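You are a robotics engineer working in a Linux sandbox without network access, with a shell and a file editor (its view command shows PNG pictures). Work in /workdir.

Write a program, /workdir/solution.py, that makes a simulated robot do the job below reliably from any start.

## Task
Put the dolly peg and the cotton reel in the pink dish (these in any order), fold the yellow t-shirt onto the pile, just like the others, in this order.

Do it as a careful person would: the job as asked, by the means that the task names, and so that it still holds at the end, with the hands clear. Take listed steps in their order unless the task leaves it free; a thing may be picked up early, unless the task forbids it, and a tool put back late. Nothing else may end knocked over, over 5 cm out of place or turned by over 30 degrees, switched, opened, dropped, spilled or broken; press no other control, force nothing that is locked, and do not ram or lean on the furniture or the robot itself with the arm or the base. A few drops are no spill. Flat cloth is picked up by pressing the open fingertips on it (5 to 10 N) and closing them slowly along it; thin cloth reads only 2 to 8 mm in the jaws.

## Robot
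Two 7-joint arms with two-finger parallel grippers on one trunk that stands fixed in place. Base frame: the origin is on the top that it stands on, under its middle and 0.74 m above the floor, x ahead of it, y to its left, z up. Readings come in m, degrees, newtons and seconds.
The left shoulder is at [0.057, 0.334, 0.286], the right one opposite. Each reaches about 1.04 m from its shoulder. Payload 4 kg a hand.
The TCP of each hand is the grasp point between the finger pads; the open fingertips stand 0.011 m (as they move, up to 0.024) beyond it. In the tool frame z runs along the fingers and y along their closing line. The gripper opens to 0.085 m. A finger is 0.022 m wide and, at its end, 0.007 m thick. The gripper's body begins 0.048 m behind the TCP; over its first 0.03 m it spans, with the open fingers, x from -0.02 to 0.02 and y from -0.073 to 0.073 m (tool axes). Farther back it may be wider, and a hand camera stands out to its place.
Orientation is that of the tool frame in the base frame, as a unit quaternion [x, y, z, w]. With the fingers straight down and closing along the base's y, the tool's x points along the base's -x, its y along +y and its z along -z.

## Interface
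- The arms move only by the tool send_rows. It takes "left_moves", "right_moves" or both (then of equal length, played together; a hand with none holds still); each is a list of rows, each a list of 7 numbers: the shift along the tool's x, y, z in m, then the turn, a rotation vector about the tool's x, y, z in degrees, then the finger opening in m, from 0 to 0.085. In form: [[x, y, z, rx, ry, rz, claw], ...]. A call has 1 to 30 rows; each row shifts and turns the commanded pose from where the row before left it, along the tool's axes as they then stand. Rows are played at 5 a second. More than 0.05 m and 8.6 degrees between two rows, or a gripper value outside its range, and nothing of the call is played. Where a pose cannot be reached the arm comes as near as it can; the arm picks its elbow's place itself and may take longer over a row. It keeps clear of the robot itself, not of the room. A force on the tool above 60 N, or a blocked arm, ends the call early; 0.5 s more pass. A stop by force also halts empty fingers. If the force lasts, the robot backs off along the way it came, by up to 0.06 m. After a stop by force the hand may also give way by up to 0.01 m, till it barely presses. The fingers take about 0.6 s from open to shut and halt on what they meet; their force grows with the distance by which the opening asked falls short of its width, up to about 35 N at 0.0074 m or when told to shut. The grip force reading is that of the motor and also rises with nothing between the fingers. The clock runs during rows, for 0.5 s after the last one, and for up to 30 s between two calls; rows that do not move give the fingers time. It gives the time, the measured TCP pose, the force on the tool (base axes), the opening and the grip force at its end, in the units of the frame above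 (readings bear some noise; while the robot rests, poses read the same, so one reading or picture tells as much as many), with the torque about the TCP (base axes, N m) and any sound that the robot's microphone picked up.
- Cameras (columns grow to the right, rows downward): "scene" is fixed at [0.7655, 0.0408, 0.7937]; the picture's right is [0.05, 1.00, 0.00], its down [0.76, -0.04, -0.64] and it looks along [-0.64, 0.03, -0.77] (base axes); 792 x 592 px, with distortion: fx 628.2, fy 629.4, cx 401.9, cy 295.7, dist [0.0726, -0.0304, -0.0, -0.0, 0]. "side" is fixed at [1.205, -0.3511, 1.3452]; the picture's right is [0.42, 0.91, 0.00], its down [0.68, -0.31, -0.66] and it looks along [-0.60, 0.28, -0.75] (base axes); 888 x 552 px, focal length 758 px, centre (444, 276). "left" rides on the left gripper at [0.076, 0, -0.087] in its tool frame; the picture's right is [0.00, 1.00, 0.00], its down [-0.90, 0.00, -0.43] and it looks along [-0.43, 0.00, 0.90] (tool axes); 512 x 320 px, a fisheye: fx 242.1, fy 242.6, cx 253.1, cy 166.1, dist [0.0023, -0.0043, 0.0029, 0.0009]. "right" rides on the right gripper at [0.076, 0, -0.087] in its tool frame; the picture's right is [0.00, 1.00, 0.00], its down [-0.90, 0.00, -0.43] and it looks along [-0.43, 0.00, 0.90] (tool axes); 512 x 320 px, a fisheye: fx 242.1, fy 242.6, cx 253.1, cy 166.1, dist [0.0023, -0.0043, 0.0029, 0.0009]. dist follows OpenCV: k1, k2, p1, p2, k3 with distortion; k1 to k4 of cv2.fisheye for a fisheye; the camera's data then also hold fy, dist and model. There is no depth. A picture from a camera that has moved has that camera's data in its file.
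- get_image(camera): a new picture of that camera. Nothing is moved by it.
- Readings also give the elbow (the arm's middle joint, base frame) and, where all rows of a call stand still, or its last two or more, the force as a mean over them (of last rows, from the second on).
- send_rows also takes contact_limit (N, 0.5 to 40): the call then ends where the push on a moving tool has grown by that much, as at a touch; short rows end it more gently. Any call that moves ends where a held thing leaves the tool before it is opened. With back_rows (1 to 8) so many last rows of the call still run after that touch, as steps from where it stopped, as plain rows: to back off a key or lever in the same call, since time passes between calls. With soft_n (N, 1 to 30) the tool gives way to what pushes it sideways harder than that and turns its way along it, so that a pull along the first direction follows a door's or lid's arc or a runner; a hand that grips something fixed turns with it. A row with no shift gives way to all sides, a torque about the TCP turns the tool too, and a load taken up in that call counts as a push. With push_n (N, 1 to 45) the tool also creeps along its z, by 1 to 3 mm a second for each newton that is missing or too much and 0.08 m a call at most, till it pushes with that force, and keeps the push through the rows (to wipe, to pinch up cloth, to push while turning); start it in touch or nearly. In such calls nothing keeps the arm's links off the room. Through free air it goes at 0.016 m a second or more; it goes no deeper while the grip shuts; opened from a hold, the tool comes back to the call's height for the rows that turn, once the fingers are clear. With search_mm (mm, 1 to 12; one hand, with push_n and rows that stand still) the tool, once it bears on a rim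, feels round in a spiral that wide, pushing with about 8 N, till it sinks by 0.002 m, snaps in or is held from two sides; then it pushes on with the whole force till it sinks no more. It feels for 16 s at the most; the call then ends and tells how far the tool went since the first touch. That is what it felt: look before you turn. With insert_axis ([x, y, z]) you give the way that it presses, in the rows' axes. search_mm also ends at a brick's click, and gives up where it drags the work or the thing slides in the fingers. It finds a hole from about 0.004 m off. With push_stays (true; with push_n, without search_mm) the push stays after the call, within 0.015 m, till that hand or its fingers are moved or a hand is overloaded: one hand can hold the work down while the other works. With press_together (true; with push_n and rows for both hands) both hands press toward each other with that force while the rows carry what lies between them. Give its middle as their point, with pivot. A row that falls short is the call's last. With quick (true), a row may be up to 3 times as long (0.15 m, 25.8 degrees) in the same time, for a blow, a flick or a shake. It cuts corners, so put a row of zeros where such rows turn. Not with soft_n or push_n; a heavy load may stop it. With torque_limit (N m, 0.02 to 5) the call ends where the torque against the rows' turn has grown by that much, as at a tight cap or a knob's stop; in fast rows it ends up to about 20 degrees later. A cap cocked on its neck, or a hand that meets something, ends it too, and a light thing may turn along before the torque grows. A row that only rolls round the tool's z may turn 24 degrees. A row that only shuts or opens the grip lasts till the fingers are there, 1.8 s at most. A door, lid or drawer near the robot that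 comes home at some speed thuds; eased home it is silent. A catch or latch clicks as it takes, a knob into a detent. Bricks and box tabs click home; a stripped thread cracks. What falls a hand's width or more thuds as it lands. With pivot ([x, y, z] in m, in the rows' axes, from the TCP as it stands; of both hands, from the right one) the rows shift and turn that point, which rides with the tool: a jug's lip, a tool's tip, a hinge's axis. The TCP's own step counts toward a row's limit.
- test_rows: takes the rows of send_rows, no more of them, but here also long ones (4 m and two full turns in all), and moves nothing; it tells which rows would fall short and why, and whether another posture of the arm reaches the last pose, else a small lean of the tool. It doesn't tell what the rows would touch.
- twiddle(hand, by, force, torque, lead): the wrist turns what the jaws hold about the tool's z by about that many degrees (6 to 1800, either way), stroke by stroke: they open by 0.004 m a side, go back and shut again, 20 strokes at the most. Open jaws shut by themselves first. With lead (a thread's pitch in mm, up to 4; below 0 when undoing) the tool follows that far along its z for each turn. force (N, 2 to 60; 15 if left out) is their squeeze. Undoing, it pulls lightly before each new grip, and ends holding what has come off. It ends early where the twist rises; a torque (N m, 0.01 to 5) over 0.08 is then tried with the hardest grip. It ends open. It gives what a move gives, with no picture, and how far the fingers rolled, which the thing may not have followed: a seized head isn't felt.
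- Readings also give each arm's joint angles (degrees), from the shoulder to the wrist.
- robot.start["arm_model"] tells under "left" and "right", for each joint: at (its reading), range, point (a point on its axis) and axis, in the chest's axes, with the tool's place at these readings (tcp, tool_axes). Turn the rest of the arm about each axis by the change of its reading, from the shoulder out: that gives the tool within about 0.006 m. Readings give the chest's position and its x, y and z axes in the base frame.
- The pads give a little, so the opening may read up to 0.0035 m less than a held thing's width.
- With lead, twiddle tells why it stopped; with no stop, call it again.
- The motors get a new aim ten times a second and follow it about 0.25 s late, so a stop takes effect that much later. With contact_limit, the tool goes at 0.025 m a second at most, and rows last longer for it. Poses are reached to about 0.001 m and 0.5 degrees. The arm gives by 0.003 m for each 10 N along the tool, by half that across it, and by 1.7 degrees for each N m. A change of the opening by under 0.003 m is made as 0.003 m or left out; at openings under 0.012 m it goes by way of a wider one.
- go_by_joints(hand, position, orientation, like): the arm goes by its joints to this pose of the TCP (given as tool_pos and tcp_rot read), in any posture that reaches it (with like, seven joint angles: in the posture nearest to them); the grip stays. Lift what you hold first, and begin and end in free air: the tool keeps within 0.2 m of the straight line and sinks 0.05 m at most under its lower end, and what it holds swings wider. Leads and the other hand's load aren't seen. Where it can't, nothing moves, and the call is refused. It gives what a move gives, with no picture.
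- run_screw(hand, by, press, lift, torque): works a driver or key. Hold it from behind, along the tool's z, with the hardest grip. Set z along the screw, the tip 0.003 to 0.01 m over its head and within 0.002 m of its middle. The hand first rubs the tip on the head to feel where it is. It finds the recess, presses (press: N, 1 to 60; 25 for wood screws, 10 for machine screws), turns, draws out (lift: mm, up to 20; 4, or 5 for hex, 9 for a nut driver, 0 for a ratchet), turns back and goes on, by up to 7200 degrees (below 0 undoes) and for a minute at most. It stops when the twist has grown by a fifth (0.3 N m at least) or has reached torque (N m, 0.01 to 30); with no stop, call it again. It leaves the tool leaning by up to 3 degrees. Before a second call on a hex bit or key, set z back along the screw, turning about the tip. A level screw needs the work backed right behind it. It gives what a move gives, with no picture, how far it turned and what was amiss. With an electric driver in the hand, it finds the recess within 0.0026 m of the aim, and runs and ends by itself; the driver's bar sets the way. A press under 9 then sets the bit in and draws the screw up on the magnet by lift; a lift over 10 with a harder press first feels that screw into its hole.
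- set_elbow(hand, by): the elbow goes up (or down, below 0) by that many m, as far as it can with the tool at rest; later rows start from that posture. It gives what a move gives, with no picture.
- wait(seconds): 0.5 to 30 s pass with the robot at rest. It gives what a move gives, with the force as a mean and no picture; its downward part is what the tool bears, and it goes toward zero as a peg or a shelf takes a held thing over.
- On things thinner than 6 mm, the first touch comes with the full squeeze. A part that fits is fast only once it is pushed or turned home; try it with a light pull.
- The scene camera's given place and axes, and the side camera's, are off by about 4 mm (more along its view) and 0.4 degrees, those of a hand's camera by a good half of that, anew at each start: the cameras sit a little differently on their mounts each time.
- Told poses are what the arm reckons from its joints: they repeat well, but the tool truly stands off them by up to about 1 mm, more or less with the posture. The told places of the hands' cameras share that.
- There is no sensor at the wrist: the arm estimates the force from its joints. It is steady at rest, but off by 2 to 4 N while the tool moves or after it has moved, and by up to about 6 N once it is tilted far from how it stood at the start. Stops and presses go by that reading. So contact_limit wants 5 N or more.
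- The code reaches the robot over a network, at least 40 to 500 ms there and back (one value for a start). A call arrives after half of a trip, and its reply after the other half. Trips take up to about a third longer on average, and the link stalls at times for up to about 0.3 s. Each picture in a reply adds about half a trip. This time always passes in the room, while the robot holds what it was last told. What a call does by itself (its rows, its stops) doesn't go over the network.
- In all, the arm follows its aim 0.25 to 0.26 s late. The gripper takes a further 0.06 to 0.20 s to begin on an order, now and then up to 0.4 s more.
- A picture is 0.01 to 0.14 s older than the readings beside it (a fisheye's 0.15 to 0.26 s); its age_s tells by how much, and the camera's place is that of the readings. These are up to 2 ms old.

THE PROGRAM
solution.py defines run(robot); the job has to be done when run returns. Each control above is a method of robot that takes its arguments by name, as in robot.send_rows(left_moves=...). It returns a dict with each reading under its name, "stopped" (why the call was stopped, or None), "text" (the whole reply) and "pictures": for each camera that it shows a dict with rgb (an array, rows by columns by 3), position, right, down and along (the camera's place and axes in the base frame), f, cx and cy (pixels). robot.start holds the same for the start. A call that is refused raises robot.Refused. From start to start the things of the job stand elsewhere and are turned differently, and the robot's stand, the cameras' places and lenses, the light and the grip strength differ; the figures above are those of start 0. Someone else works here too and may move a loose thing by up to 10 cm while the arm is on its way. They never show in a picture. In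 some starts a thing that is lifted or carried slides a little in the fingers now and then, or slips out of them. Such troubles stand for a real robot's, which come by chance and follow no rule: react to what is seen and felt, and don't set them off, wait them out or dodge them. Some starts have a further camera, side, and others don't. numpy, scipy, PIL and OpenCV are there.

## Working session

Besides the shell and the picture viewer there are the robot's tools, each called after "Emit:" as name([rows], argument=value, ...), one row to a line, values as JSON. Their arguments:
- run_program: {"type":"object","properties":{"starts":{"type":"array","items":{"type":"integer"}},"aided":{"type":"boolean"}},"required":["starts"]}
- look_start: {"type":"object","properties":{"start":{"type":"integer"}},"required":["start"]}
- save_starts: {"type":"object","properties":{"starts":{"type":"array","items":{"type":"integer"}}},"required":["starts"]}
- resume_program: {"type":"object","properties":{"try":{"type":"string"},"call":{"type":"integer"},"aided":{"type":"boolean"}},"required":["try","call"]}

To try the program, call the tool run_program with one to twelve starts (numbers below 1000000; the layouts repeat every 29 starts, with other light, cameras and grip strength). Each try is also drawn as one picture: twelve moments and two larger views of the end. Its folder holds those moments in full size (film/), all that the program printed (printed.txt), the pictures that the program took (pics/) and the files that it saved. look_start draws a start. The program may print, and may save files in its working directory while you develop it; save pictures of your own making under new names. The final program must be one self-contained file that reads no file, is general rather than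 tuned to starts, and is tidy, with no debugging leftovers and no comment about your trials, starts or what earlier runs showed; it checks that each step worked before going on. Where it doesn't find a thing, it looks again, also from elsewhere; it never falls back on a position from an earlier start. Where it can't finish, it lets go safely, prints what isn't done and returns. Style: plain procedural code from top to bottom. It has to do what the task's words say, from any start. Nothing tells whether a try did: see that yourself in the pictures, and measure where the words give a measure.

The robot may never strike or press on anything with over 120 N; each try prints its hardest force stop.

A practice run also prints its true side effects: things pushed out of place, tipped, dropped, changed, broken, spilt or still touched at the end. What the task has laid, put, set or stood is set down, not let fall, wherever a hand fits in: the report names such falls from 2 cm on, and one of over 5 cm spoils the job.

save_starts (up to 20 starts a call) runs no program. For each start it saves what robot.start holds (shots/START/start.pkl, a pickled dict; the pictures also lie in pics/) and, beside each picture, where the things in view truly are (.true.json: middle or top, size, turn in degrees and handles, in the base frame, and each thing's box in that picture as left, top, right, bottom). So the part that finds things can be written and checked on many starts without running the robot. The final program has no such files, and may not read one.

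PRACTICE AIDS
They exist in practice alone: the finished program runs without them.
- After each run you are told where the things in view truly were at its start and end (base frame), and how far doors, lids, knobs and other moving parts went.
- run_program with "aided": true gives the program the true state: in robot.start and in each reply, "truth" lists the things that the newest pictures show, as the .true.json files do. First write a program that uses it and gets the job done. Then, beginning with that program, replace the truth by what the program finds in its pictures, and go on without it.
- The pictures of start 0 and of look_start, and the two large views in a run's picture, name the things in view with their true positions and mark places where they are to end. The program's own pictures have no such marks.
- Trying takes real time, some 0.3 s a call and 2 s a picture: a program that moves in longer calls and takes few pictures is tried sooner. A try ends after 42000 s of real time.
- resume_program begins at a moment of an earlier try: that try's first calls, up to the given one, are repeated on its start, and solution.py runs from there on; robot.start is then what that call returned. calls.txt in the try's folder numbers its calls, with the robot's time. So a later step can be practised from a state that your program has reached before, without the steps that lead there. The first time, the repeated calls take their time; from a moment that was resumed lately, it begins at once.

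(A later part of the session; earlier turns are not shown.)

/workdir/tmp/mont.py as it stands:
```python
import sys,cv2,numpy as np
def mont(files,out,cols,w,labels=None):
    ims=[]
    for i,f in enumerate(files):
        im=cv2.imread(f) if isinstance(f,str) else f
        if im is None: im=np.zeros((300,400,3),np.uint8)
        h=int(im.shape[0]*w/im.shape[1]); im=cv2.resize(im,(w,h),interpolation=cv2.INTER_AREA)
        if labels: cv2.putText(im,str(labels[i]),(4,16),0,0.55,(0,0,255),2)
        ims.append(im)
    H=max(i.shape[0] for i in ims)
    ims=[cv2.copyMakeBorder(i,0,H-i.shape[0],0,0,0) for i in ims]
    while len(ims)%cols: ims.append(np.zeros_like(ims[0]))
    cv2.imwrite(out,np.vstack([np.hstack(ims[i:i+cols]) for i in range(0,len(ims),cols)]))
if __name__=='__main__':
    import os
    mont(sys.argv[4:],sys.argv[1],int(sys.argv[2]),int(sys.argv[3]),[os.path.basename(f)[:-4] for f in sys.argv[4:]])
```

```bash
cd /workdir; cat sol/2_sight.py sol/9_run.py sol/dev.py sol/variants.py sol/build.sh
```

```text
# ---------------------------------------------------------------- seeing

# Hue from, hue to (0 to 180) and least saturation, once the table is made grey.
COLOURS = {"yellow": (19, 34, 140), "pink": (150, 178, 45), "teal": (70, 96, 70),
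           "blue": (97, 125, 55), "wood": (8, 28, 50), "any": (0, 180, 60)}
TABLE_SIZE = (0.71, 1.39)


def pixels_of(picture, points):
    """Where points fall in a hand camera's picture, and whether they are in view."""
    ray = points - np.asarray(picture["position"], np.float32)
    x, y, z = (ray @ np.asarray(picture[axis], np.float32) for axis in ("right", "down", "along"))
    off = np.hypot(x, y) + 1e-9
    angle = np.arctan2(off, z)
    scale = angle * np.polyval([*picture["dist"][::-1], 1], angle ** 2) / off
    column, row = x * scale * picture["f"] + picture["cx"], y * scale * picture["fy"] + picture["cy"]
    height, width = picture["rgb"].shape[:2]
    seen = (angle < 1.05) & (column > 1) & (column < width - 2) & (row > 1) & (row < height - 2)
    return column.astype(np.float32), row.astype(np.float32), seen


def take_picture(robot, hand):
    """A hand camera's picture with the table made grey and the robot's own parts marked."""
    picture = dict(robot.get_image(camera=hand)["pictures"][hand])
    rgb = picture["rgb"].astype(np.float32)
    if hand not in now["gain"]:
        patch = np.stack(np.meshgrid(np.arange(0.12, 0.43, 0.01), SIDE[hand] * np.arange(-0.2, 0.38, 0.01), [0]), -1)
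        column, row, seen = pixels_of(picture, patch.reshape(-1, 3))
        samples = rgb[row[seen].astype(int), column[seen].astype(int)]
        dimmest = samples.min(axis=1)
        now["gain"][hand] = 190 / np.median(samples[dimmest >= np.percentile(dimmest, 75)], axis=0)
    picture["rgb"] = np.clip(rgb * now["gain"][hand], 0, 255).astype(np.uint8)
    hsv = cv2.cvtColor(cv2.blur(picture["rgb"], (3, 3)), cv2.COLOR_RGB2HSV)
    hidden = (hsv[..., 2] < 75) & (hsv[..., 1] < 110)
    _, labels = cv2.connectedComponents(cv2.morphologyEx(hidden.astype(np.uint8), cv2.MORPH_OPEN, np.ones((3, 3))))
    hidden = cv2.dilate((hidden & np.isin(labels, labels[-3][labels[-3] > 0])).astype(np.uint8), np.ones((7, 7)))
    pose, half = now[hand], width_in(hand) / 2
    for sign in (1, -1):
        finger = np.array([[x, sign * y, z] for x in (-0.013, 0.013) for y in (half - 0.002, half + 0.011)
                           for z in (0.002, -0.05)])
        column, row, _ = pixels_of(picture, pose[:3] + rotation(pose).apply(finger))
        cv2.fillConvexPoly(hidden, cv2.convexHull(np.c_[column, row].astype(np.int32)), 1)
    balls = np.r_[skeleton(OTHER[hand], now[OTHER[hand]])[0], skeleton(hand, pose)[0, 15:]]
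    for centre, radius in zip(balls, np.r_[RADII, RADII[15:]]):
        ray = centre - picture["position"]
        if ray @ picture["along"] > 0.2 * np.linalg.norm(ray):
            side = np.cross(ray, picture["down"])
            rim = np.array([side, np.cross(ray, side)])
            rim = unit(np.arange(0, 6.28, 0.4)).T @ (rim / np.linalg.norm(rim, axis=1)[:, None])
            column, row, _ = pixels_of(picture, centre + 1.1 * radius * rim)
            cv2.fillPoly(hidden, [np.c_[column, row].astype(np.int32)], 1)
    picture["hidden"] = hidden
    return picture


def from_above(picture, centre, reach, height, cell):
    """The picture laid onto a level plane around a centre; rows run along x, columns along y."""
    reach = np.broadcast_to(reach, 2)
    x, y = (np.arange(c - r, c + r, cell, dtype=np.float32) for c, r in zip(centre, reach))
    points = np.stack(np.broadcast_arrays(x[:, None], y[None], np.float32(height)), axis=-1)
    column, row, seen = pixels_of(picture, points)
    rgb = cv2.remap(picture["rgb"], column, row, cv2.INTER_LINEAR)
    seen &= cv2.remap(picture["hidden"], column, row, cv2.INTER_NEAREST) == 0
    low, high = now["table"]
    on_table = ((points[..., :2] > low) & (points[..., :2] < high)).all(axis=-1)
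    return {"rgb": rgb, "hsv": cv2.cvtColor(rgb, cv2.COLOR_RGB2HSV), "xy": points[..., :2],
            "seen": seen, "known": seen & on_table, "cell": cell}


def coloured(view, *names):
    hue, saturation, value = np.moveaxis(view["hsv"], -1, 0)
    mask = np.zeros(hue.shape, bool)
    for name in names:
        first, last, least = COLOURS[name]
        mask |= (hue >= first) & (hue <= last) & (saturation >= least)
    return mask & (value > 35) & (saturation > 125 - 0.4 * value) & view["known"]


def grown(view, mask, by):
    size = 2 * max(int(round(abs(by) / view["cell"])), 1) + 1
    disc = cv2.getStructuringElement(cv2.MORPH_ELLIPSE, (size, size))
    return (cv2.dilate if by > 0 else cv2.erode)(mask.astype(np.uint8), disc) > 0


def blobs(view, mask, least_area):
    """The connected parts of a mask that are large enough, largest first."""
    count, labels, stats, _ = cv2.connectedComponentsWithStats(mask.astype(np.uint8))
    order = sorted(range(1, count), key=lambda k: -stats[k, cv2.CC_STAT_AREA])
    return [labels == k for k in order if stats[k, cv2.CC_STAT_AREA] * view["cell"] ** 2 >= least_area]


def box_of(points):
    """Frame (second axis along the longer side) and size of the least rectangle round points."""
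    centre, size, degrees = cv2.minAreaRect(np.asarray(points * 1000, np.float32))
    angle = np.radians(degrees + (90 if size[1] > size[0] else 0))
    return (np.array(centre) / 1000, angle), np.sort(size) / 1000


def painted(view, outline):
    """The mask of an outline given in base coordinates."""
    mask = np.zeros(view["known"].shape, np.uint8)
    corners = (outline - view["xy"][0, 0])[:, ::-1] / view["cell"]
    return cv2.fillPoly(mask, [np.round(corners * 8).astype(np.int32)], 1, shift=3) > 0


def overlap(view, mask, outline):
    shape = painted(view, outline) & view["known"]
    return (shape & mask).sum() / max((shape | mask).sum(), 1)


def match(view, mask, outline, angles):
    """The frame in which an outline covers a mask best, and how well (up to 1)."""
    cell = view["cell"]
    evidence = cv2.GaussianBlur(np.where(mask, 1.0, -1.0 * view["known"]).astype(np.float32), (0, 0), 0.004 / cell)
    best = (-np.inf, None)
    for angle in angles:
        corners = place((np.zeros(2), angle), outline) / cell
        low = np.floor(corners.min(axis=0))
        stamp = np.zeros((np.ceil(corners.max(axis=0)) - low + 1).astype(int), np.uint8)
        cv2.fillPoly(stamp, [np.round((corners - low)[:, ::-1] * 8).astype(np.int32)], 255, cv2.LINE_AA, 3)
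        score = cv2.filter2D(evidence, -1, stamp.astype(np.float32), anchor=(0, 0), borderType=cv2.BORDER_CONSTANT)
        spot = np.unravel_index(np.argmax(score), score.shape)
        if score[spot] > best[0]:
            best = (score[spot], (view["xy"][spot] - low * cell, angle))
    return best[1], overlap(view, mask, place(best[1], outline))


def edge_profile(views, axis, band):
    """Places along an axis and how sharp a long, straight edge runs across each."""
    profiles = []
    for view in views:
        shade = cv2.GaussianBlur(np.log(view["rgb"].astype(np.float32) + 10), (0, 0), 0.7)
        step = np.roll(shade, 2, axis) - np.roll(shade, -2, axis)
        step -= (np.roll(step, 4, axis) + np.roll(step, -4, axis)) / 2
        plain = grown(view, view["seen"] & ~coloured(view, "yellow", "pink", "teal"), -0.025)
        across = view["xy"][..., 1 - axis]
        usable = plain & (across > band[0]) & (across < band[1])
        median = np.ma.median(np.ma.masked_where(np.dstack([~usable] * 3), step), axis=1 - axis)
        strength = np.ma.sqrt((median ** 2).sum(axis=-1))
        profiles.append(np.ma.masked_where(usable.sum(axis=1 - axis) * view["cell"] < 0.2, strength))
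    places = np.moveaxis(views[0]["xy"][..., axis], axis, 0)[:, 0]
    return places.astype(float), np.ma.stack(profiles).mean(axis=0).filled(0)


def measure_table(pictures):
    """Keep the corners of the table's top, and of the room that the arms may use over it."""
    now["table"] = (np.full(2, -np.inf), np.full(2, np.inf))
    views = [from_above(picture, (0.25, 0), (0.5, 1.15), 0, 0.004) for picture in pictures]
    x, sharp = edge_profile(views, 0, (-0.35, 0.35))
    edges = np.flatnonzero((x > 0.3) & (sharp > 0.07))
    front = x[edges[0] + np.argmax(sharp[edges[0]:edges[0] + 7])] if len(edges) else 0.5
    y, sharp = edge_profile(views, 1, (front - 0.55, front - 0.01))
    pairs = np.sqrt(sharp + 0.01)
    pairs = pairs[:, None] * pairs * (np.abs(y - y[:, None] - TABLE_SIZE[1]) < 0.018) * (y[:, None] < -0.37) * (y > 0.37)
    right, left = y[list(np.unravel_index(np.argmax(pairs), pairs.shape))]
    floor = np.mean([coloured(view, "wood")[view["xy"][..., 0] > front].sum() for view in views]) * 0.004 ** 2
    now["table"] = (np.array([front - TABLE_SIZE[0], right]), np.array([front, left]))
    now["room"] = (now["table"][0] - 0.02, now["table"][1] + [0.25 if floor > 0.02 else 0.02, 0.03])


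def begin(robot):
    now.clear()
    now.update(grip={hand: 0.085 for hand in HANDS}, gain={}, pictures=[],
               table=(np.array([-0.16, -0.4]), np.array([0.5, 0.4])),
               room=(np.array([-0.2, -0.44]), np.array([0.6, 0.44])))
    note(robot.start)


def run(robot):
    begin(robot)
    survey(robot)
    log('table', now['table'], now['room'])
    now['pile'] = find_pile(robot)
    log('pile', now['pile'][0], np.degrees(now['pile'][1]))
    heap = find(robot, 'shirt')
    view = from_above(now['latest'], heap[0], 0.2, 0.025, 0.01)
    obstacles = view['xy'][coloured(view, 'yellow', 'teal')]
    for name in ('reel', 'peg'):
        ok = put_in_dish(robot, name)
        print(name, ok, end=' ')
    choose_work_place()
    zone = ((now['work'] + [0.08, 0], np.pi / 2), (0.56, 0.54))
    print('room', make_room(robot, zone, obstacles), np.round(now['dish'][0], 2), end=' ')
    first = "right" if now['side'] > 0 else "left"
    second = OTHER[first]
    for step, args in ((draw_out, (first, second)), (find_sleeve, (first, second)), (lay_flat, (first, second)), (peek, (first, second)),
                       (fold_near_side, (first, second)), (fold_far_side, (first, second)), (fold_in_half, ()), (put_on_pile, ())):
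        ok = step(robot, *args)
        log('STEP', step.__name__, ok)
        if not ok:
            print('failed', step.__name__)
            show(robot, 'failed')
            return
    view, mask = look_over(robot, now['pile'][0], 0.42)
    show(robot, 'end', view, mask)


import time as _time, json as _json, traceback as _tb
np.set_printoptions(precision=3, suppress=True, linewidth=220)
_T0 = _time.time()
def log(*a):
    with open('log.txt', 'a') as f: print(*a, file=f)
def _truth(r):
    t = r.get('truth')
    return t if isinstance(t, list) else (t or {}).get('things', [])
class Spy:
    def __init__(s, robot): s.r = robot; s.start = robot.start; s.Refused = robot.Refused; s.n = 0; s.truth = {t['name']: t for t in _truth(robot.start)}
    def __getattr__(s, name):
        def call(**kw):
            import inspect
            who = '/'.join(f.function for f in inspect.stack(0)[1:5] if f.function not in ('move', 'set_grip', '<listcomp>', 'run', '_run'))
            s.n += 1
            if _time.time() - _T0 > V.get('limit', 7000): raise TimeoutError
            try: r = getattr(s.r, name)(**kw)
            except s.Refused as e: log(s.n, name, who, 'REFUSED', e); raise
            for t in _truth(r): s.truth[t['name']] = t
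            if V.get('dz') and 'left_tool_pos' in r:
                r = dict(r)
                for h in HANDS: r[h + '_tool_pos'] = [round(a - b, 4) for a, b in zip(r[h + '_tool_pos'], (0, 0, V['dz']))]
            opts = {k: (len(v) if k.endswith('moves') else v) for k, v in kw.items() if k not in ('position', 'orientation', 'like')}
            line = f"{s.n} t={r.get('time', 0):.1f} real={_time.time() - _T0:.0f} {who} {opts}"
            if name == 'get_image':
                with open('state_%03d.json' % s.n, 'w') as f: _json.dump({'poses': {h: now[h].tolist() for h in HANDS}, 'open': {h: width_in(h) for h in HANDS}, 'gain': {h: g.tolist() for h, g in now['gain'].items()}, 'table': np.array(now['table']).tolist(), 'truth': _truth(r), 'who': who}, f)
            elif 'left_tool_pos' in r:
                for h in HANDS:
                    if h + '_moves' in kw or kw.get('hand') == h:
                        line += f"\n      {h[0]} {r[h + '_tool_pos']} F{r[h + '_force']} o{r[h + '_opening']} g{r[h + '_finger_force']} q{[round(q) for q in r[h + '_joint angles']]}"
                if r['stopped']: line += '\n      STOP ' + str(r['stopped'])
                for l in r['text'].split('\n'):
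                    if l and not l.startswith(('time', 'left_', 'right_', 'chest', 'truth')) and 'joints allow' not in l: line += '\n      # ' + l[:300]
            log(line)
            return r
        return call
_run = run
def run(robot):
    global SPY
    SPY = Spy(robot)
    try: _run(SPY)
    except Exception:
        log(_tb.format_exc()); print(_tb.format_exc()[-300:])
import os as _os
START = int(_os.getcwd().split('start')[-1])
V = dict(hemover=1, byfold=0, prefer=1.5, notch=0.02, turn1=0.0, turn3=0.0, over=0.10, span=0.325, drop=0.08, low=0.3, shift=0.08, hemin=0.025, turnh=np.pi/2, endin=0.022, enddeep=0.022, turnp=np.pi/2)
exec(open('/workdir/sol/variants.py').read())
_shown = [0]
def show(robot, tag, view=None, mask=None, outline=None):
    _shown[0] += 1; name = 'v%02d_%s' % (_shown[0], tag.split()[0])
    if view is not None:
        im = view['rgb'][..., ::-1].copy(); im[~view['known']] //= 2
        im[cv2.Canny(mask.astype('u1') * 255, 1, 2) > 0] = (255, 0, 0)
        if outline is not None: cv2.polylines(im, [((outline - view['xy'][0, 0]) / view['cell'])[:, ::-1].astype('i4')], True, (0, 0, 255), 1)
        cv2.putText(im, tag, (4, im.shape[0] - 8), 0, .55, (0, 0, 255), 2); cv2.imwrite(name + '_top.png', im)
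    if view is None or V.get('all', 1):
        spot = np.r_[now['work'] + [0.08, 0], 0.1]; best = None
        for cam in ('scene', 'side'):
            c = robot.start['pictures'].get(cam)
            if c:
                d = spot - c['position']; z = d @ c['along']; h, w = c['rgb'].shape[:2]
                room = min((w / 2 - abs(d @ c['right']) / z * c['f']), (h / 2 - abs(d @ c['down']) / z * c['f'])) * z / c['f']
                score = min(room, .33) - .02 * z
                if best is None or score > best[0]: best = (score, cam)
        p = robot.get_image(camera=best[1])['pictures'][best[1]]; cv2.imwrite(name + '_cam.png', p['rgb'][..., ::-1])
    t = SPY.truth.get('yellow t-shirt', {})
    log('SHOW', tag, {k: t.get(k) for k in ('centre', 'own_corners', 'neck', 'lies_open', 'top_z')})
def peek(robot, a, b):
    view, mask = cloth_in(take_picture(robot, a), now['work']); take_picture(robot, b); show(robot, 'laid', view, mask); return True

_plan = plan
def plan(ways, start=None):
    if start: return _plan(ways, start)
    tr = _plan(ways); n = len(next(iter(tr.values())))
    for h in tr:
        c = [strain(h, tr[h][k, :6], tr[OTHER[h]][k, :6] if OTHER[h] in tr else None)[0] for k in range(n)]
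        if max(c) > 0.8: log('   STRAIN', h, np.round(max(c), 2), int(np.argmax(c)), '/', n, tr[h][np.argmax(c), :6])
    return tr

def dry(robot):
    global holding, look_over, show, set_grip
    begin(robot); survey(robot); now['pile'] = find_pile(robot)
    if 'mock' in _os.getcwd(): now['pile'] = (now['pile'][0], np.pi * (START % 29 in (10, 11)) + wrap(now['pile'][1], np.pi))
    choose_work_place(); rest(robot, HANDS)
    first = "right" if now['side'] > 0 else "left"; second = OTHER[first]
    V['dz'] = 0.0 if 'mock' in _os.getcwd() else 0.08; note(robot.wait(seconds=0.5))
    holding = lambda hands: True; show = lambda *a: None
    grip = set_grip; used = []
    def set_grip(robot, openings, **o):
        if o and not used: used.append(1); return grip(robot, openings, **o)
        return grip(robot, openings)
    far = -SIDE[first]; x, y = now['work']; fr = (np.array([x, y - far * .21]), far * np.pi / 2); over = look_over
    shape = [None]
    def look_over(robot, centre, height):
        view, _ = over(robot, centre, height); view['known'][:] = True
        return view, painted(view, shape[0])
    for h, sg in ((first, -1), (second, 1)):
        pass
    sp = [np.r_[place(fr, g * [far, 1]), .008] for g in (SLEEVE_GRIP, HEM_GRIP)]
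    t, _ = plan_pair(sp, [fr[1]], [[[*p, 0]] for p in sp], [(first, second)]); pinch(robot, t)
    log('STEP lay', lay_flat(robot, first, second)); log('STEP near', fold_near_side(robot, first, second))
    shape[0] = place(fr, np.r_[HALF, [(-FOLD, 0.42), (-FOLD, 0.008), (-0.05, 0)]] * [far, 1]); log('STEP far', fold_far_side(robot, first, second))
    shape[0] = place(now['shirt'], rectangle((0.177, 0.425)) + [0, 0.21]); log('STEP half', fold_in_half(robot))
    shape[0] = place(now['shirt'], rectangle((0.177, 0.215)) + [0, 0.107]); log('STEP pile', put_on_pile(robot))
if V.get('dry'): _run = dry
H=np.pi/2
V.update({
0:dict(),
1:dict(hemover=0),
3:dict(turnh=0,turnp=0),
5:dict(hemover=0,turnh=0,turnp=0,turn3=H),
6:dict(byfold=1,span=0.34),
7:dict(hemover=0,byfold=1,turn1=H),
9:dict(byfold=1,turnh=0,turnp=0,span=0.31),
12:dict(hemover=0,turnp=0,turn3=H),
13:dict(turnp=0,drop=0.05),
22:dict(hemover=0,turnh=0,notch=0.03),
2:dict(byfold=1,turnp=0),
10:dict(byfold=1,turnp=0),
}[START%29])
V['limit']=6300
cd /workdir/sol; cat [1-9]_*.py > /workdir/tmp/clean.py; cat /workdir/tmp/clean.py dev.py > /workdir/solution.py; python -c "import ast;ast.parse(open('/workdir/solution.py').read())"
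```

```bash
cd /workdir; cat sol/3_things.py; ls; ls tries 2>/dev/null | tail -30
```

```text
# ---------------------------------------------------------------- finding things

DISH_SIZE, DISH_RIM = (0.10, 0.15), 0.035
PILE_SIZE, PILE_TOP = (0.168, 0.208), 0.042
HEIGHT = {"peg": 0.008, "reel": 0.021, "dish": DISH_RIM, "pile": PILE_TOP, "shirt": 0.025}
POSTS = np.array([SHOULDER["left"][:2], SHOULDER["right"][:2], TRUNK])
POST_RADIUS = 0.052


def survey(robot):
    """Raise both hands, measure the table and keep the pictures for finding things."""
    for hand in sorted(HANDS, key=lambda name: SIDE[name] * now[name][1]):
        stand_up(robot, hand)
    for outward in (False, True):
        low, high = now["table"]
        extent = {"left": high[1], "right": -low[1]}
        ways = {hand: [([0.42, SIDE[hand] * (max(extent[hand] - 0.4, 0.1) if outward else 0.26), 0.38, 0], 0.0)]
                for hand in HANDS}
        move(robot, ways)
        now["pictures"] += [take_picture(robot, hand) for hand in HANDS]
        measure_table(now["pictures"])
    rest(robot, HANDS)


def rest(robot, hands):
    hands = [hand for hand in hands if np.abs(now[hand] - rest_pose(hand)).max() > 0.02]
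    if hands:
        move(robot, {hand: [(at_height(now[hand][:3], max(now[hand][2], 0.14)), None), (rest_pose(hand), None)]
                     for hand in hands})


def spot(picture, name, centre, reach, cell):
    """Frame of a thing in one picture and how fully it shows, or None."""
    view = from_above(picture, centre, reach, HEIGHT[name], cell)
    if name in ("peg", "reel"):
        large = sum(blobs(view, coloured(view, "yellow", "pink", "teal"), 0.003), np.zeros_like(view["known"])) > 0
        mask = coloured(view, "wood", "blue", "yellow") & ~grown(view, large, 0.005)
        mask = grown(view, grown(view, grown(view, mask, 0.003), -0.006), 0.003) & grown(view, view["known"], -0.004)
        found = []
        for blob in blobs(view, mask, 0.0005):
            frame, size = box_of(view["xy"][blob])
            blue = (blob & coloured(view, "blue")).sum() / blob.sum()
            low, high = now["table"]
            if (frame[0] < low + [0.08, 0.012]).any() or (frame[0] > high - 0.008).any() or size[1] > 0.13:
                continue
            if "dish" in now and gap_to(now["dish"], DISH_SIZE, frame[0]) < 0:
                continue
            if name == "peg" and blue < 0.05 and size[1] > 0.06 and size[0] < 0.03:
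                found.append((frame, 1 - abs(size[1] - 0.096) * 10 - abs(size[0] - 0.016) * 20))
            if name == "reel" and 0.022 < size[0] < 0.05 and (blue > 0.05 or size[1] < 0.065):
                found.append((frame, 0.8 + min(blue, 0.2) - abs(size[0] - 0.034) * 20))
        return max(found, key=lambda entry: entry[1], default=None)
    colour = {"dish": "pink", "pile": "teal", "shirt": "yellow"}[name]
    parts = blobs(view, coloured(view, colour), 0.002 if name == "dish" else 0.008)
    if not parts:
        return None
    mask = grown(view, grown(view, parts[0], 0.02), -0.02)
    frame, size = box_of(view["xy"][mask])
    if name == "shirt":
        return frame, (grown(view, mask, 0.01) & view["known"]).sum() / grown(view, mask, 0.01).sum()
    view = from_above(picture, frame[0], 0.2, HEIGHT[name], 0.002)
    mask = grown(view, grown(view, coloured(view, colour), 0.004), -0.004)
    if name == "dish":
        points = view["xy"][grown(view, mask, -0.003)]
        mask = painted(view, cv2.convexHull(points.astype(np.float32))[:, 0]) & view["known"] | mask if len(points) else mask
    outline = rectangle(DISH_SIZE if name == "dish" else PILE_SIZE)
    frame, _ = match(view, mask, outline, np.radians(np.arange(0, 180, 9)))
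    frame, fit = match(view, mask, outline, frame[1] + np.radians(np.arange(-6, 6.1, 1.5)))
    shape = painted(view, place(frame, outline))
    return frame, fit * (shape & view["known"]).sum() / shape.sum()


def look_pose(hand, point, height, other_pose=None):
    """Pose in which a hand's camera stands about that high over a point, and its cost."""
    outward = bearing(point[:2] - SHOULDER[hand][:2])
    poses = []
    for heading in outward + np.radians([0, -30, 30, -60, 60]):
        for lean in ([0.0, 0.0], *(np.radians(tilt) * unit(outward) for tilt in (-30, -15, 15, 30, 45))):
            pose = np.r_[0, 0, 0, heading, lean]
            gaze, camera = rotation(pose).apply([[-0.2, 0, 0.98], [0.076, 0, -0.111]])
            pose[:3] = np.r_[point[:2], 0] - gaze * height - camera
            poses.append(pose)
    return easiest(hand, poses, other_pose, 0.1 * (np.array(poses)[:, 3] - outward) ** 2)


def look_at(robot, hand, point, height):
    pose, cost = look_pose(hand, point, height)
    if cost < 1.5:
        first = [(at_height(now[hand][:3], 0.13), None)] if now[hand][2] < 0.09 else []
        move(robot, {hand: first + [(pose, 0.0)]})
    return take_picture(robot, hand)


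def nearest_hand(point):
    return "left" if point[1] > 0 else "right"


def find(robot, name):
    """Frame of a thing, from the pictures at hand or from new ones, checked by a near look."""
    low, high = now["table"]
    lookouts = [(x, y) for x in (0.3, 0.08) for y in np.linspace(low[1] + 0.2, high[1] - 0.2, 4)]
    pictures = now["pictures"]
    for lookout in [None, *lookouts]:
        if lookout is not None:
            rest(robot, [OTHER[nearest_hand(lookout)]])
            pictures = [look_at(robot, nearest_hand(lookout), np.array(lookout), 0.45)]
        found = [spot(picture, name, (low + high) / 2, (high - low) / 2, 0.003) for picture in pictures]
        for frame, _ in sorted(filter(None, found), key=lambda entry: -entry[1])[:2]:
            hand = nearest_hand(frame[0])
            rest(robot, [OTHER[hand]])
            for _ in range(3):
                picture = look_at(robot, hand, frame[0], 0.3 if name in ("peg", "reel", "dish") else 0.42)
                near = spot(picture, name, frame[0], 0.25, 0.002)
                if near is None:
                    break
                moved, frame = np.linalg.norm(near[0][0] - frame[0]), near[0]
                log('near', name, near)
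                if near[1] > 0.55 and moved < 0.05:
                    now["latest"] = picture
                    return frame
    return None


def find_pile(robot):
    """The pile's frame, with its second axis running from the collar to the fold."""
    frame = find(robot, "pile")
    if frame is None:
        return None
    view = from_above(now["latest"], frame[0], 0.18, PILE_TOP, 0.0015)
    shade = np.log(view["rgb"][..., 1].astype(np.float32) + 5)
    lines = np.abs(cv2.GaussianBlur(shade, (0, 0), 1.5) - cv2.GaussianBlur(shade, (0, 0), 5))
    inner = grown(view, coloured(view, "teal"), -0.014)
    across, along = np.moveaxis(local(frame, view["xy"]), -1, 0)
    marks = [lines[inner & (np.abs(across) < 0.055) & (sign * along > 0.04)].mean() for sign in (-1, 1)]
    return frame[0], frame[1] + (0 if marks[0] > marks[1] else np.pi)


# ---------------------------------------------------------------- the peg, the reel and the dish

# Place in the dish (across, along), opening to come down with, and the width in the jaws.
SMALL = {"reel": ((0.017, 0.027), 0.058, 0.031), "peg": ((-0.017, -0.008), 0.042, 0.015)}
CARRY_HEIGHT = 0.053


def plan_carry(name, frame, dish, hands=HANDS):
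    """Hand and poses to take a small thing and to set it in the dish, with the same pitch."""
    view = from_above(now["latest"], frame[0], 0.1, 0.015, 0.004)
    clutter = view["xy"][coloured(view, "any")]
    clutter = clutter[gap_to(frame, (0.03, 0.11) if name == "peg" else (0.055, 0.055), clutter) > 0]
    grasps = [frame[1]] if name == "peg" else np.radians(np.arange(0, 180, 15))
    sets = [dish[1]] if name == "peg" else dish[1] + np.radians([60, 75, 90, 105, 120])
    choices = []
    for hand in hands:
        for pitch in np.radians(np.arange(-45, 46, 7.5)):
            takes = level_poses([*frame[0], 0.004], grasps, [pitch])
            fingers = frame[0] + 0.034 * np.array([unit(takes[:, 3] + turn).T for turn in (np.pi / 2, -np.pi / 2)])
            room = np.linalg.norm(fingers[:, :, None] - clutter, axis=-1).min(axis=(0, 2), initial=1)
            idle = rest_pose(OTHER[hand])
            take, cost = easiest(hand, takes, idle, np.maximum(1 - room / 0.025, 0) ** 2 * 2 + 0.02 * takes[:, 3] ** 2)
            puts = level_poses([*place(dish, SMALL[name][0]), 0.009], sets, [pitch])
            put, more = easiest(hand, puts, idle, 0.03 * (puts[:, 3] - take[3]) ** 2)
            choices.append((cost + more + 0.8 * (hand != nearest_hand(frame[0] + dish[0])), hand, take, put))
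    return min(choices, key=lambda choice: choice[0])[1:]


def follow(pose, old, new):
    """A pose carried along with a thing from one frame to another."""
    turn = new[1] - old[1]
    lean = np.linalg.norm(pose[4:]) * unit(bearing(pose[4:]) + turn)
    return np.r_[place(new, local(old, pose[:2])), pose[2], pose[3] + turn, lean]


def same_way(frame, like):
    """A symmetric thing's frame, turned by half a turn if that brings it nearer to another."""
    return frame[0], like[1] + wrap(frame[1] - like[1], np.pi)


def contents(picture, dish):
    """Area of the wood and thread that show inside the dish."""
    view = from_above(picture, dish[0], 0.12, 0.015, 0.0015)
    inside = gap_to(dish, DISH_SIZE, view["xy"]) < -0.004
    return (grown(view, coloured(view, "wood", "blue", "yellow"), -0.0015) & inside).sum() * view["cell"] ** 2


def find_dish(robot):
    """Measure the dish anew and keep its frame."""
    frame = None
    if "dish" in now:
        hand = nearest_hand(now["dish"][0])
        now["latest"] = look_at(robot, hand, now["dish"][0], 0.3)
        found = spot(now["latest"], "dish", now["dish"][0], 0.25, 0.002)
        frame = found[0] if found and found[1] > 0.75 else None
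    frame = frame or find(robot, "dish")
    if frame is not None:
        now["dish"] = same_way(frame, now.get("dish", frame))
    return frame is not None


def take_small(robot, name, frame):
    """Grasp the peg or the reel; gives the hand and the pose to set it down in, or None."""
    opening, width = SMALL[name][1:]
    hand, take, put = plan_carry(name, frame, now["dish"])
    rest(robot, [OTHER[hand]])
    for height in (0.13, 0.06):
        move(robot, {hand: [(at_height(take, height), opening)]})
        now["latest"] = take_picture(robot, hand)
        seen = spot(now["latest"], name, frame[0], 0.16, 0.001)
        if seen is None or np.linalg.norm(seen[0][0] - frame[0]) > 0.02:
            return None
        if height > 0.1:
            frame = seen[0]
            _, take, put = plan_carry(name, frame, now["dish"], [hand])
    move(robot, {hand: [(take, opening)]}, contact_limit=12)
    if now[hand][2] < 0.012:
        set_grip(robot, {hand: [0.0, 0.0]})
        if width - 0.008 < width_in(hand) < width + 0.014:
            return hand, put
        set_grip(robot, {hand: [opening]})
    move(robot, {hand: [(at_height(now[hand], 0.13), None)]})
    return None


def set_in_dish(robot, name, hand, put):
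    """Carry what the hand holds low over the table and set it down in the dish."""
    width = width_in(hand)
    over = at_height(put, CARRY_HEIGHT)
    move(robot, {hand: [(at_height(now[hand], CARRY_HEIGHT), None)]}, pace=0.02)
    for _ in range(3):
        if width_in(hand) < width - 0.007:
            break
        move(robot, {hand: [(over, None)]}, pace=0.03)
        seen = spot(take_picture(robot, hand), "dish", now["dish"][0], 0.25, 0.002)
        if seen and np.linalg.norm(seen[0][0] - now["dish"][0]) < 0.012:
            break
        move(robot, {hand: [(raised(over, 0.12), None)]}, pace=0.03)
        seen = spot(take_picture(robot, hand), "dish", now["dish"][0], 0.3, 0.002)
        if seen and seen[1] > 0.5:
            dish = same_way(seen[0], now["dish"])
            put, over = follow(put, now["dish"], dish), follow(over, now["dish"], dish)
            now["dish"] = dish
    if width_in(hand) > width - 0.007:
        move(robot, {hand: [(put, None)]}, contact_limit=7)
    set_grip(robot, {hand: [width + 0.011] * 2})
    move(robot, {hand: [(at_height(now[hand], 0.07), None), (at_height(now[hand], 0.13), 0.0)]}, pace=0.025)


def put_in_dish(robot, name):
    """Put the peg or the reel in the dish and see that it lies there."""
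    for _ in range(6):
        if not find_dish(robot):
            return False
        before = contents(now["latest"], now["dish"])
        frame = find(robot, name)
        if frame is None:
            return False
        held = take_small(robot, name, frame)
        if held:
            set_in_dish(robot, name, *held)
            rest(robot, [held[0]])
            if find_dish(robot) and contents(now["latest"], now["dish"]) > before + 0.0003:
                return True
        rest(robot, HANDS)
        now["pictures"] = [take_picture(robot, hand) for hand in HANDS] + now["pictures"][2:]
    return False


def dish_way_gap(start, goal, obstacles):
    """Least gap between the dish, sliding from one frame to another, and some points."""
    frames = [(start[0] + s * (goal[0] - start[0]), start[1] + s * (goal[1] - start[1])) for s in np.linspace(0.15, 1, 7)]
    return min(min(gap_to(frame, DISH_SIZE, POSTS).min() - POST_RADIUS,
                   gap_to(frame, DISH_SIZE, obstacles).min(initial=1)) for frame in frames)


def plan_slide(goals, costs):
    """Hand, rim grip and goal for sliding the dish to the best of some frames."""
    dish, choices = now["dish"], []
    for goal, cost in zip(goals, costs):
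        for hand in HANDS:
            for rim, along in (((0.047, -0.025), 0), ((-0.047, -0.025), 0), ((0.01, -0.072), np.pi / 2)):
                grips = level_poses([*place(dish, rim), 0.022], [dish[1] + along], np.radians([-30, -15, 0, 15, 30]))
                idle = rest_pose(OTHER[hand])
                middle = ((dish[0] + goal[0]) / 2, (dish[1] + goal[1]) / 2)
                later = sum(strain(hand, [follow(grip, dish, frame) for grip in grips], idle) for frame in (middle, goal))
                grip, total = easiest(hand, grips, idle, later + 0.03 * grips[:, 3] ** 2)
                choices.append((cost + total + 0.8 * (hand != nearest_hand(dish[0] + goal[0])), hand, grip, goal))
    return min(choices, key=lambda choice: choice[0])[1:]


def slide_dish(robot, goals, costs):
    """Slide the dish by its rim to one of some frames and see that it got there."""
    for _ in range(4):
        hand, grip, goal = plan_slide(goals, costs)
        rest(robot, [OTHER[hand]])
        move(robot, {hand: [(at_height(grip, 0.14), 0.026)]})
        seen = spot(take_picture(robot, hand), "dish", now["dish"][0], 0.25, 0.002)
        if seen and np.linalg.norm(seen[0][0] - now["dish"][0]) < 0.01:
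            move(robot, {hand: [(at_height(grip, 0.055), None)]})
            if move(robot, {hand: [(grip, None)]}, contact_limit=8):
                set_grip(robot, {hand: [0.012, 0.0, 0.0]})
                move(robot, {hand: [(raised(follow(grip, now["dish"], goal), 0.001), None)]}, pace=0.018)
                now["dish"] = (goal[0] + now[hand][:2] - follow(grip, now["dish"], goal)[:2], goal[1])
                set_grip(robot, {hand: [0.024] * 2})
            move(robot, {hand: [(at_height(now[hand], 0.07), None), (at_height(now[hand], 0.13), 0.0)]}, pace=0.025)
        rest(robot, [hand])
        if not find_dish(robot):
            return False
        if np.linalg.norm(now["dish"][0] - goal[0]) < 0.02 and abs(now["dish"][1] - goal[1]) < 0.2:
            return True
    return False


def make_room(robot, zone, obstacles):
    """Slide the dish out of the zone (frame and size) where the shirt will be spread."""
    dish, (low, high) = now["dish"], now["table"]
    rim = rectangle(DISH_SIZE)
    if gap_to(*zone, place(dish, rim)).min() > 0.03:
        return True
    options = []
    for x in np.arange(0.1, high[0], 0.025):
        for y in np.arange(low[1] + 0.05, high[1], 0.025):
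            for turn in np.radians([0, -30, 30, -60, 60, -90, 90]):
                goal = (np.array([x, y]), dish[1] + turn)
                corners = place(goal, rim)
                if (corners > low + 0.012).all() and (corners < high - 0.012).all():
                    clear = min(gap_to(*zone, corners).min(), 0.07)
                    options.append((25 * (0.07 - clear) + np.linalg.norm(goal[0] - dish[0]) + 0.1 * abs(turn), goal))
    options.sort(key=lambda option: option[0])
    free = []
    for cost, goal in options:
        fresh = all(np.linalg.norm(goal[0] - other[0]) + 0.07 * abs(goal[1] - other[1]) > 0.05 for _, other in free)
        if fresh and dish_way_gap(dish, goal, obstacles) > 0.012:
            free.append((cost, goal))
            if len(free) == 20:
                break
    return bool(free) and slide_dish(robot, [goal for _, goal in free], [cost for cost, _ in free])
pics
runs
shots
sim
sol
solution.py
start0
tmp
```

```bash
cd /workdir; ls runs; ls runs/*011* | head -30; cat tmp/grid.py tmp/crop.py tmp/tr.py; ls runs/*011*start0 2>/dev/null | head -80
```

```text
003_start13
004_start13
005_start1
005_start10
005_start11
005_start12
005_start2
005_start22
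005_start24
005_start3
005_start5
005_start6
005_start8
005_start9
006_start100
006_start129
006_start13
006_start158
006_start187
006_start216
006_start245
006_start274
006_start42
006_start71
007_start2
008_start8
009_start0
009_start1
009_start10
009_start11
009_start13
009_start2
009_start22
009_start26
009_start3
009_start4
009_start6
009_start8
010_start0
010_start1
010_start10
010_start13
010_start2
010_start22
010_start29
010_start3
010_start31
011_start0
011_start1
011_start10
011_start12
011_start13
011_start2
011_start22
011_start3
011_start5
011_start6
011_start7
011_start9
runs/011_start0:
calls.txt
film
film.png
log.txt
pics
printed.txt
solution.py
state_004.json
state_005.json
state_007.json
state_008.json
state_011.json
state_013.json
state_016.json
state_018.json
state_020.json
state_022.json
state_027.json
state_033.json
state_035.json
state_038.json
state_041.json
state_043.json
state_049.json
state_050.json
state_052.json
state_055.json
state_057.json
state_060.json
import sys,glob,cv2,numpy as np
# grid.py batch out width starts tags
b,out,w=sys.argv[1],sys.argv[2],int(sys.argv[3]);starts=sys.argv[4].split(',');tags=sys.argv[5].split(',')
rows=[]
for s in starts:
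    row=[]
    for t in tags:
        t,_,k=t.partition(':')
        f=sorted(glob.glob(f'/workdir/runs/{b}_start{s}/v*_{t}.png'));im=np.full((w,w,3),60,'u1')
        if f and int(k or 0)<len(f):
            a=cv2.imread(f[int(k or 0)])
            if 'top' in t: m=int(a.shape[0]*.1);lab=a[-30:,:250].copy();a=a[m:-m,m:-m].copy();a[-30:,:250]=lab
            sc=w/max(a.shape[:2]);a=cv2.resize(a,None,fx=sc,fy=sc,interpolation=cv2.INTER_AREA)[:w,:w];im[:a.shape[0],:a.shape[1]]=a
        cv2.putText(im,s,(3,14),0,.5,(255,0,255),2);row.append(im)
    rows.append(np.hstack(row))
cv2.imwrite(out,np.vstack(rows))
import cv2,numpy as np,glob,sys
from mont import mont
def crop(f,w):
    a=cv2.imread(f);hsv=cv2.cvtColor(a,cv2.COLOR_BGR2HSV);m=(hsv[...,0]>19)&(hsv[...,0]<34)&(hsv[...,1]>150)
    m=cv2.erode(m.astype('u1'),np.ones((5,5)));n,l,st,_=cv2.connectedComponentsWithStats(m)
    if n<2: return cv2.resize(a,(w,w))
    m=np.isin(l,[k for k in range(1,n) if st[k,4]>.1*st[1:,4].max()])
    ys,xs=np.nonzero(m);cy,cx=(ys.min()+ys.max())//2,(xs.min()+xs.max())//2;r=max(np.ptp(ys),np.ptp(xs))//2+22
    a=cv2.copyMakeBorder(a,r,r,r,r,0)[cy:cy+2*r,cx:cx+2*r];a=cv2.resize(a,(w,w),interpolation=cv2.INTER_CUBIC)
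    cv2.putText(a,f.split('start')[-1][:-4].replace('_cam',''),(3,14),0,.5,(255,0,255),2);return a
if __name__=='__main__':
    b,out,w,cols=sys.argv[1],sys.argv[2],int(sys.argv[3]),int(sys.argv[4]);ims=[]
    for s in sys.argv[5].split(','):
        for t in sys.argv[6].split(','):
            t,_,k=t.partition(':');f=sorted(glob.glob(f'/workdir/runs/{b}_start{s}/v*_{t}_cam.png'))
            ims.append(crop(f[int(k or 0)],w) if len(f)>int(k or 0) else np.zeros((w,w,3),'u1'))
    mont(ims,out,cols,w)
import sys,re,numpy as np
np.set_printoptions(precision=3,suppress=True,linewidth=200)
def shows(run):
    for l in open(run+'/log.txt'):
        if l.startswith('SHOW'):
            tag=l[5:l.index('{')].strip();d=eval(l[l.index('{'):]);yield tag,d
if __name__=='__main__':
  for s in sys.argv[2].split(','):
    o=[]
    for tag,d in shows(f'/workdir/runs/{sys.argv[1]}_start{s}'):
        if tag.split()[0] in sys.argv[3].split(',') and d['own_corners']:
            c=np.array(d['own_corners']);n=np.array(d['neck']);D=lambda a,b:np.linalg.norm(a-b)
            o.append('%s hem %.3f tips %.3f h0-n %.3f h1-n %.3f h0-t3 %.3f h1-t2 %.3f open %.2f'%(tag.split()[0],D(c[0],c[1]),D(c[2],c[3]),D(c[0],n),D(c[1],n),D(c[0],c[3]),D(c[1],c[2]),d['lies_open']))
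    print(s,' | '.join(o))
calls.txt
film
film.png
log.txt
pics
printed.txt
solution.py
state_004.json
state_005.json
state_007.json
state_008.json
state_011.json
state_013.json
state_016.json
state_018.json
state_020.json
state_022.json
state_027.json
state_033.json
state_035.json
state_038.json
state_041.json
state_043.json
state_049.json
state_050.json
state_052.json
state_055.json
state_057.json
state_060.json
state_062.json
state_067.json
state_073.json
state_075.json
state_084.json
state_087.json
state_093.json
state_094.json
state_101.json
state_102.json
state_106.json
state_108.json
state_109.json
state_110.json
state_115.json
state_116.json
state_123.json
state_124.json
state_127.json
v01_trail_cam.png
v01_trail_top.png
v02_diag_cam.png
v02_diag_top.png
v03_hang_cam.png
v04_laid_cam.png
v04_laid_top.png
v05_one_cam.png
v05_one_top.png
v06_strip_cam.png
v06_strip_top.png
v07_failed_cam.png
```

```bash
cd /workdir/tmp; python crop.py 011 g.png 330 4 0,6,12,22 trail,diag,hang,laid
```

```text
(no output)
```

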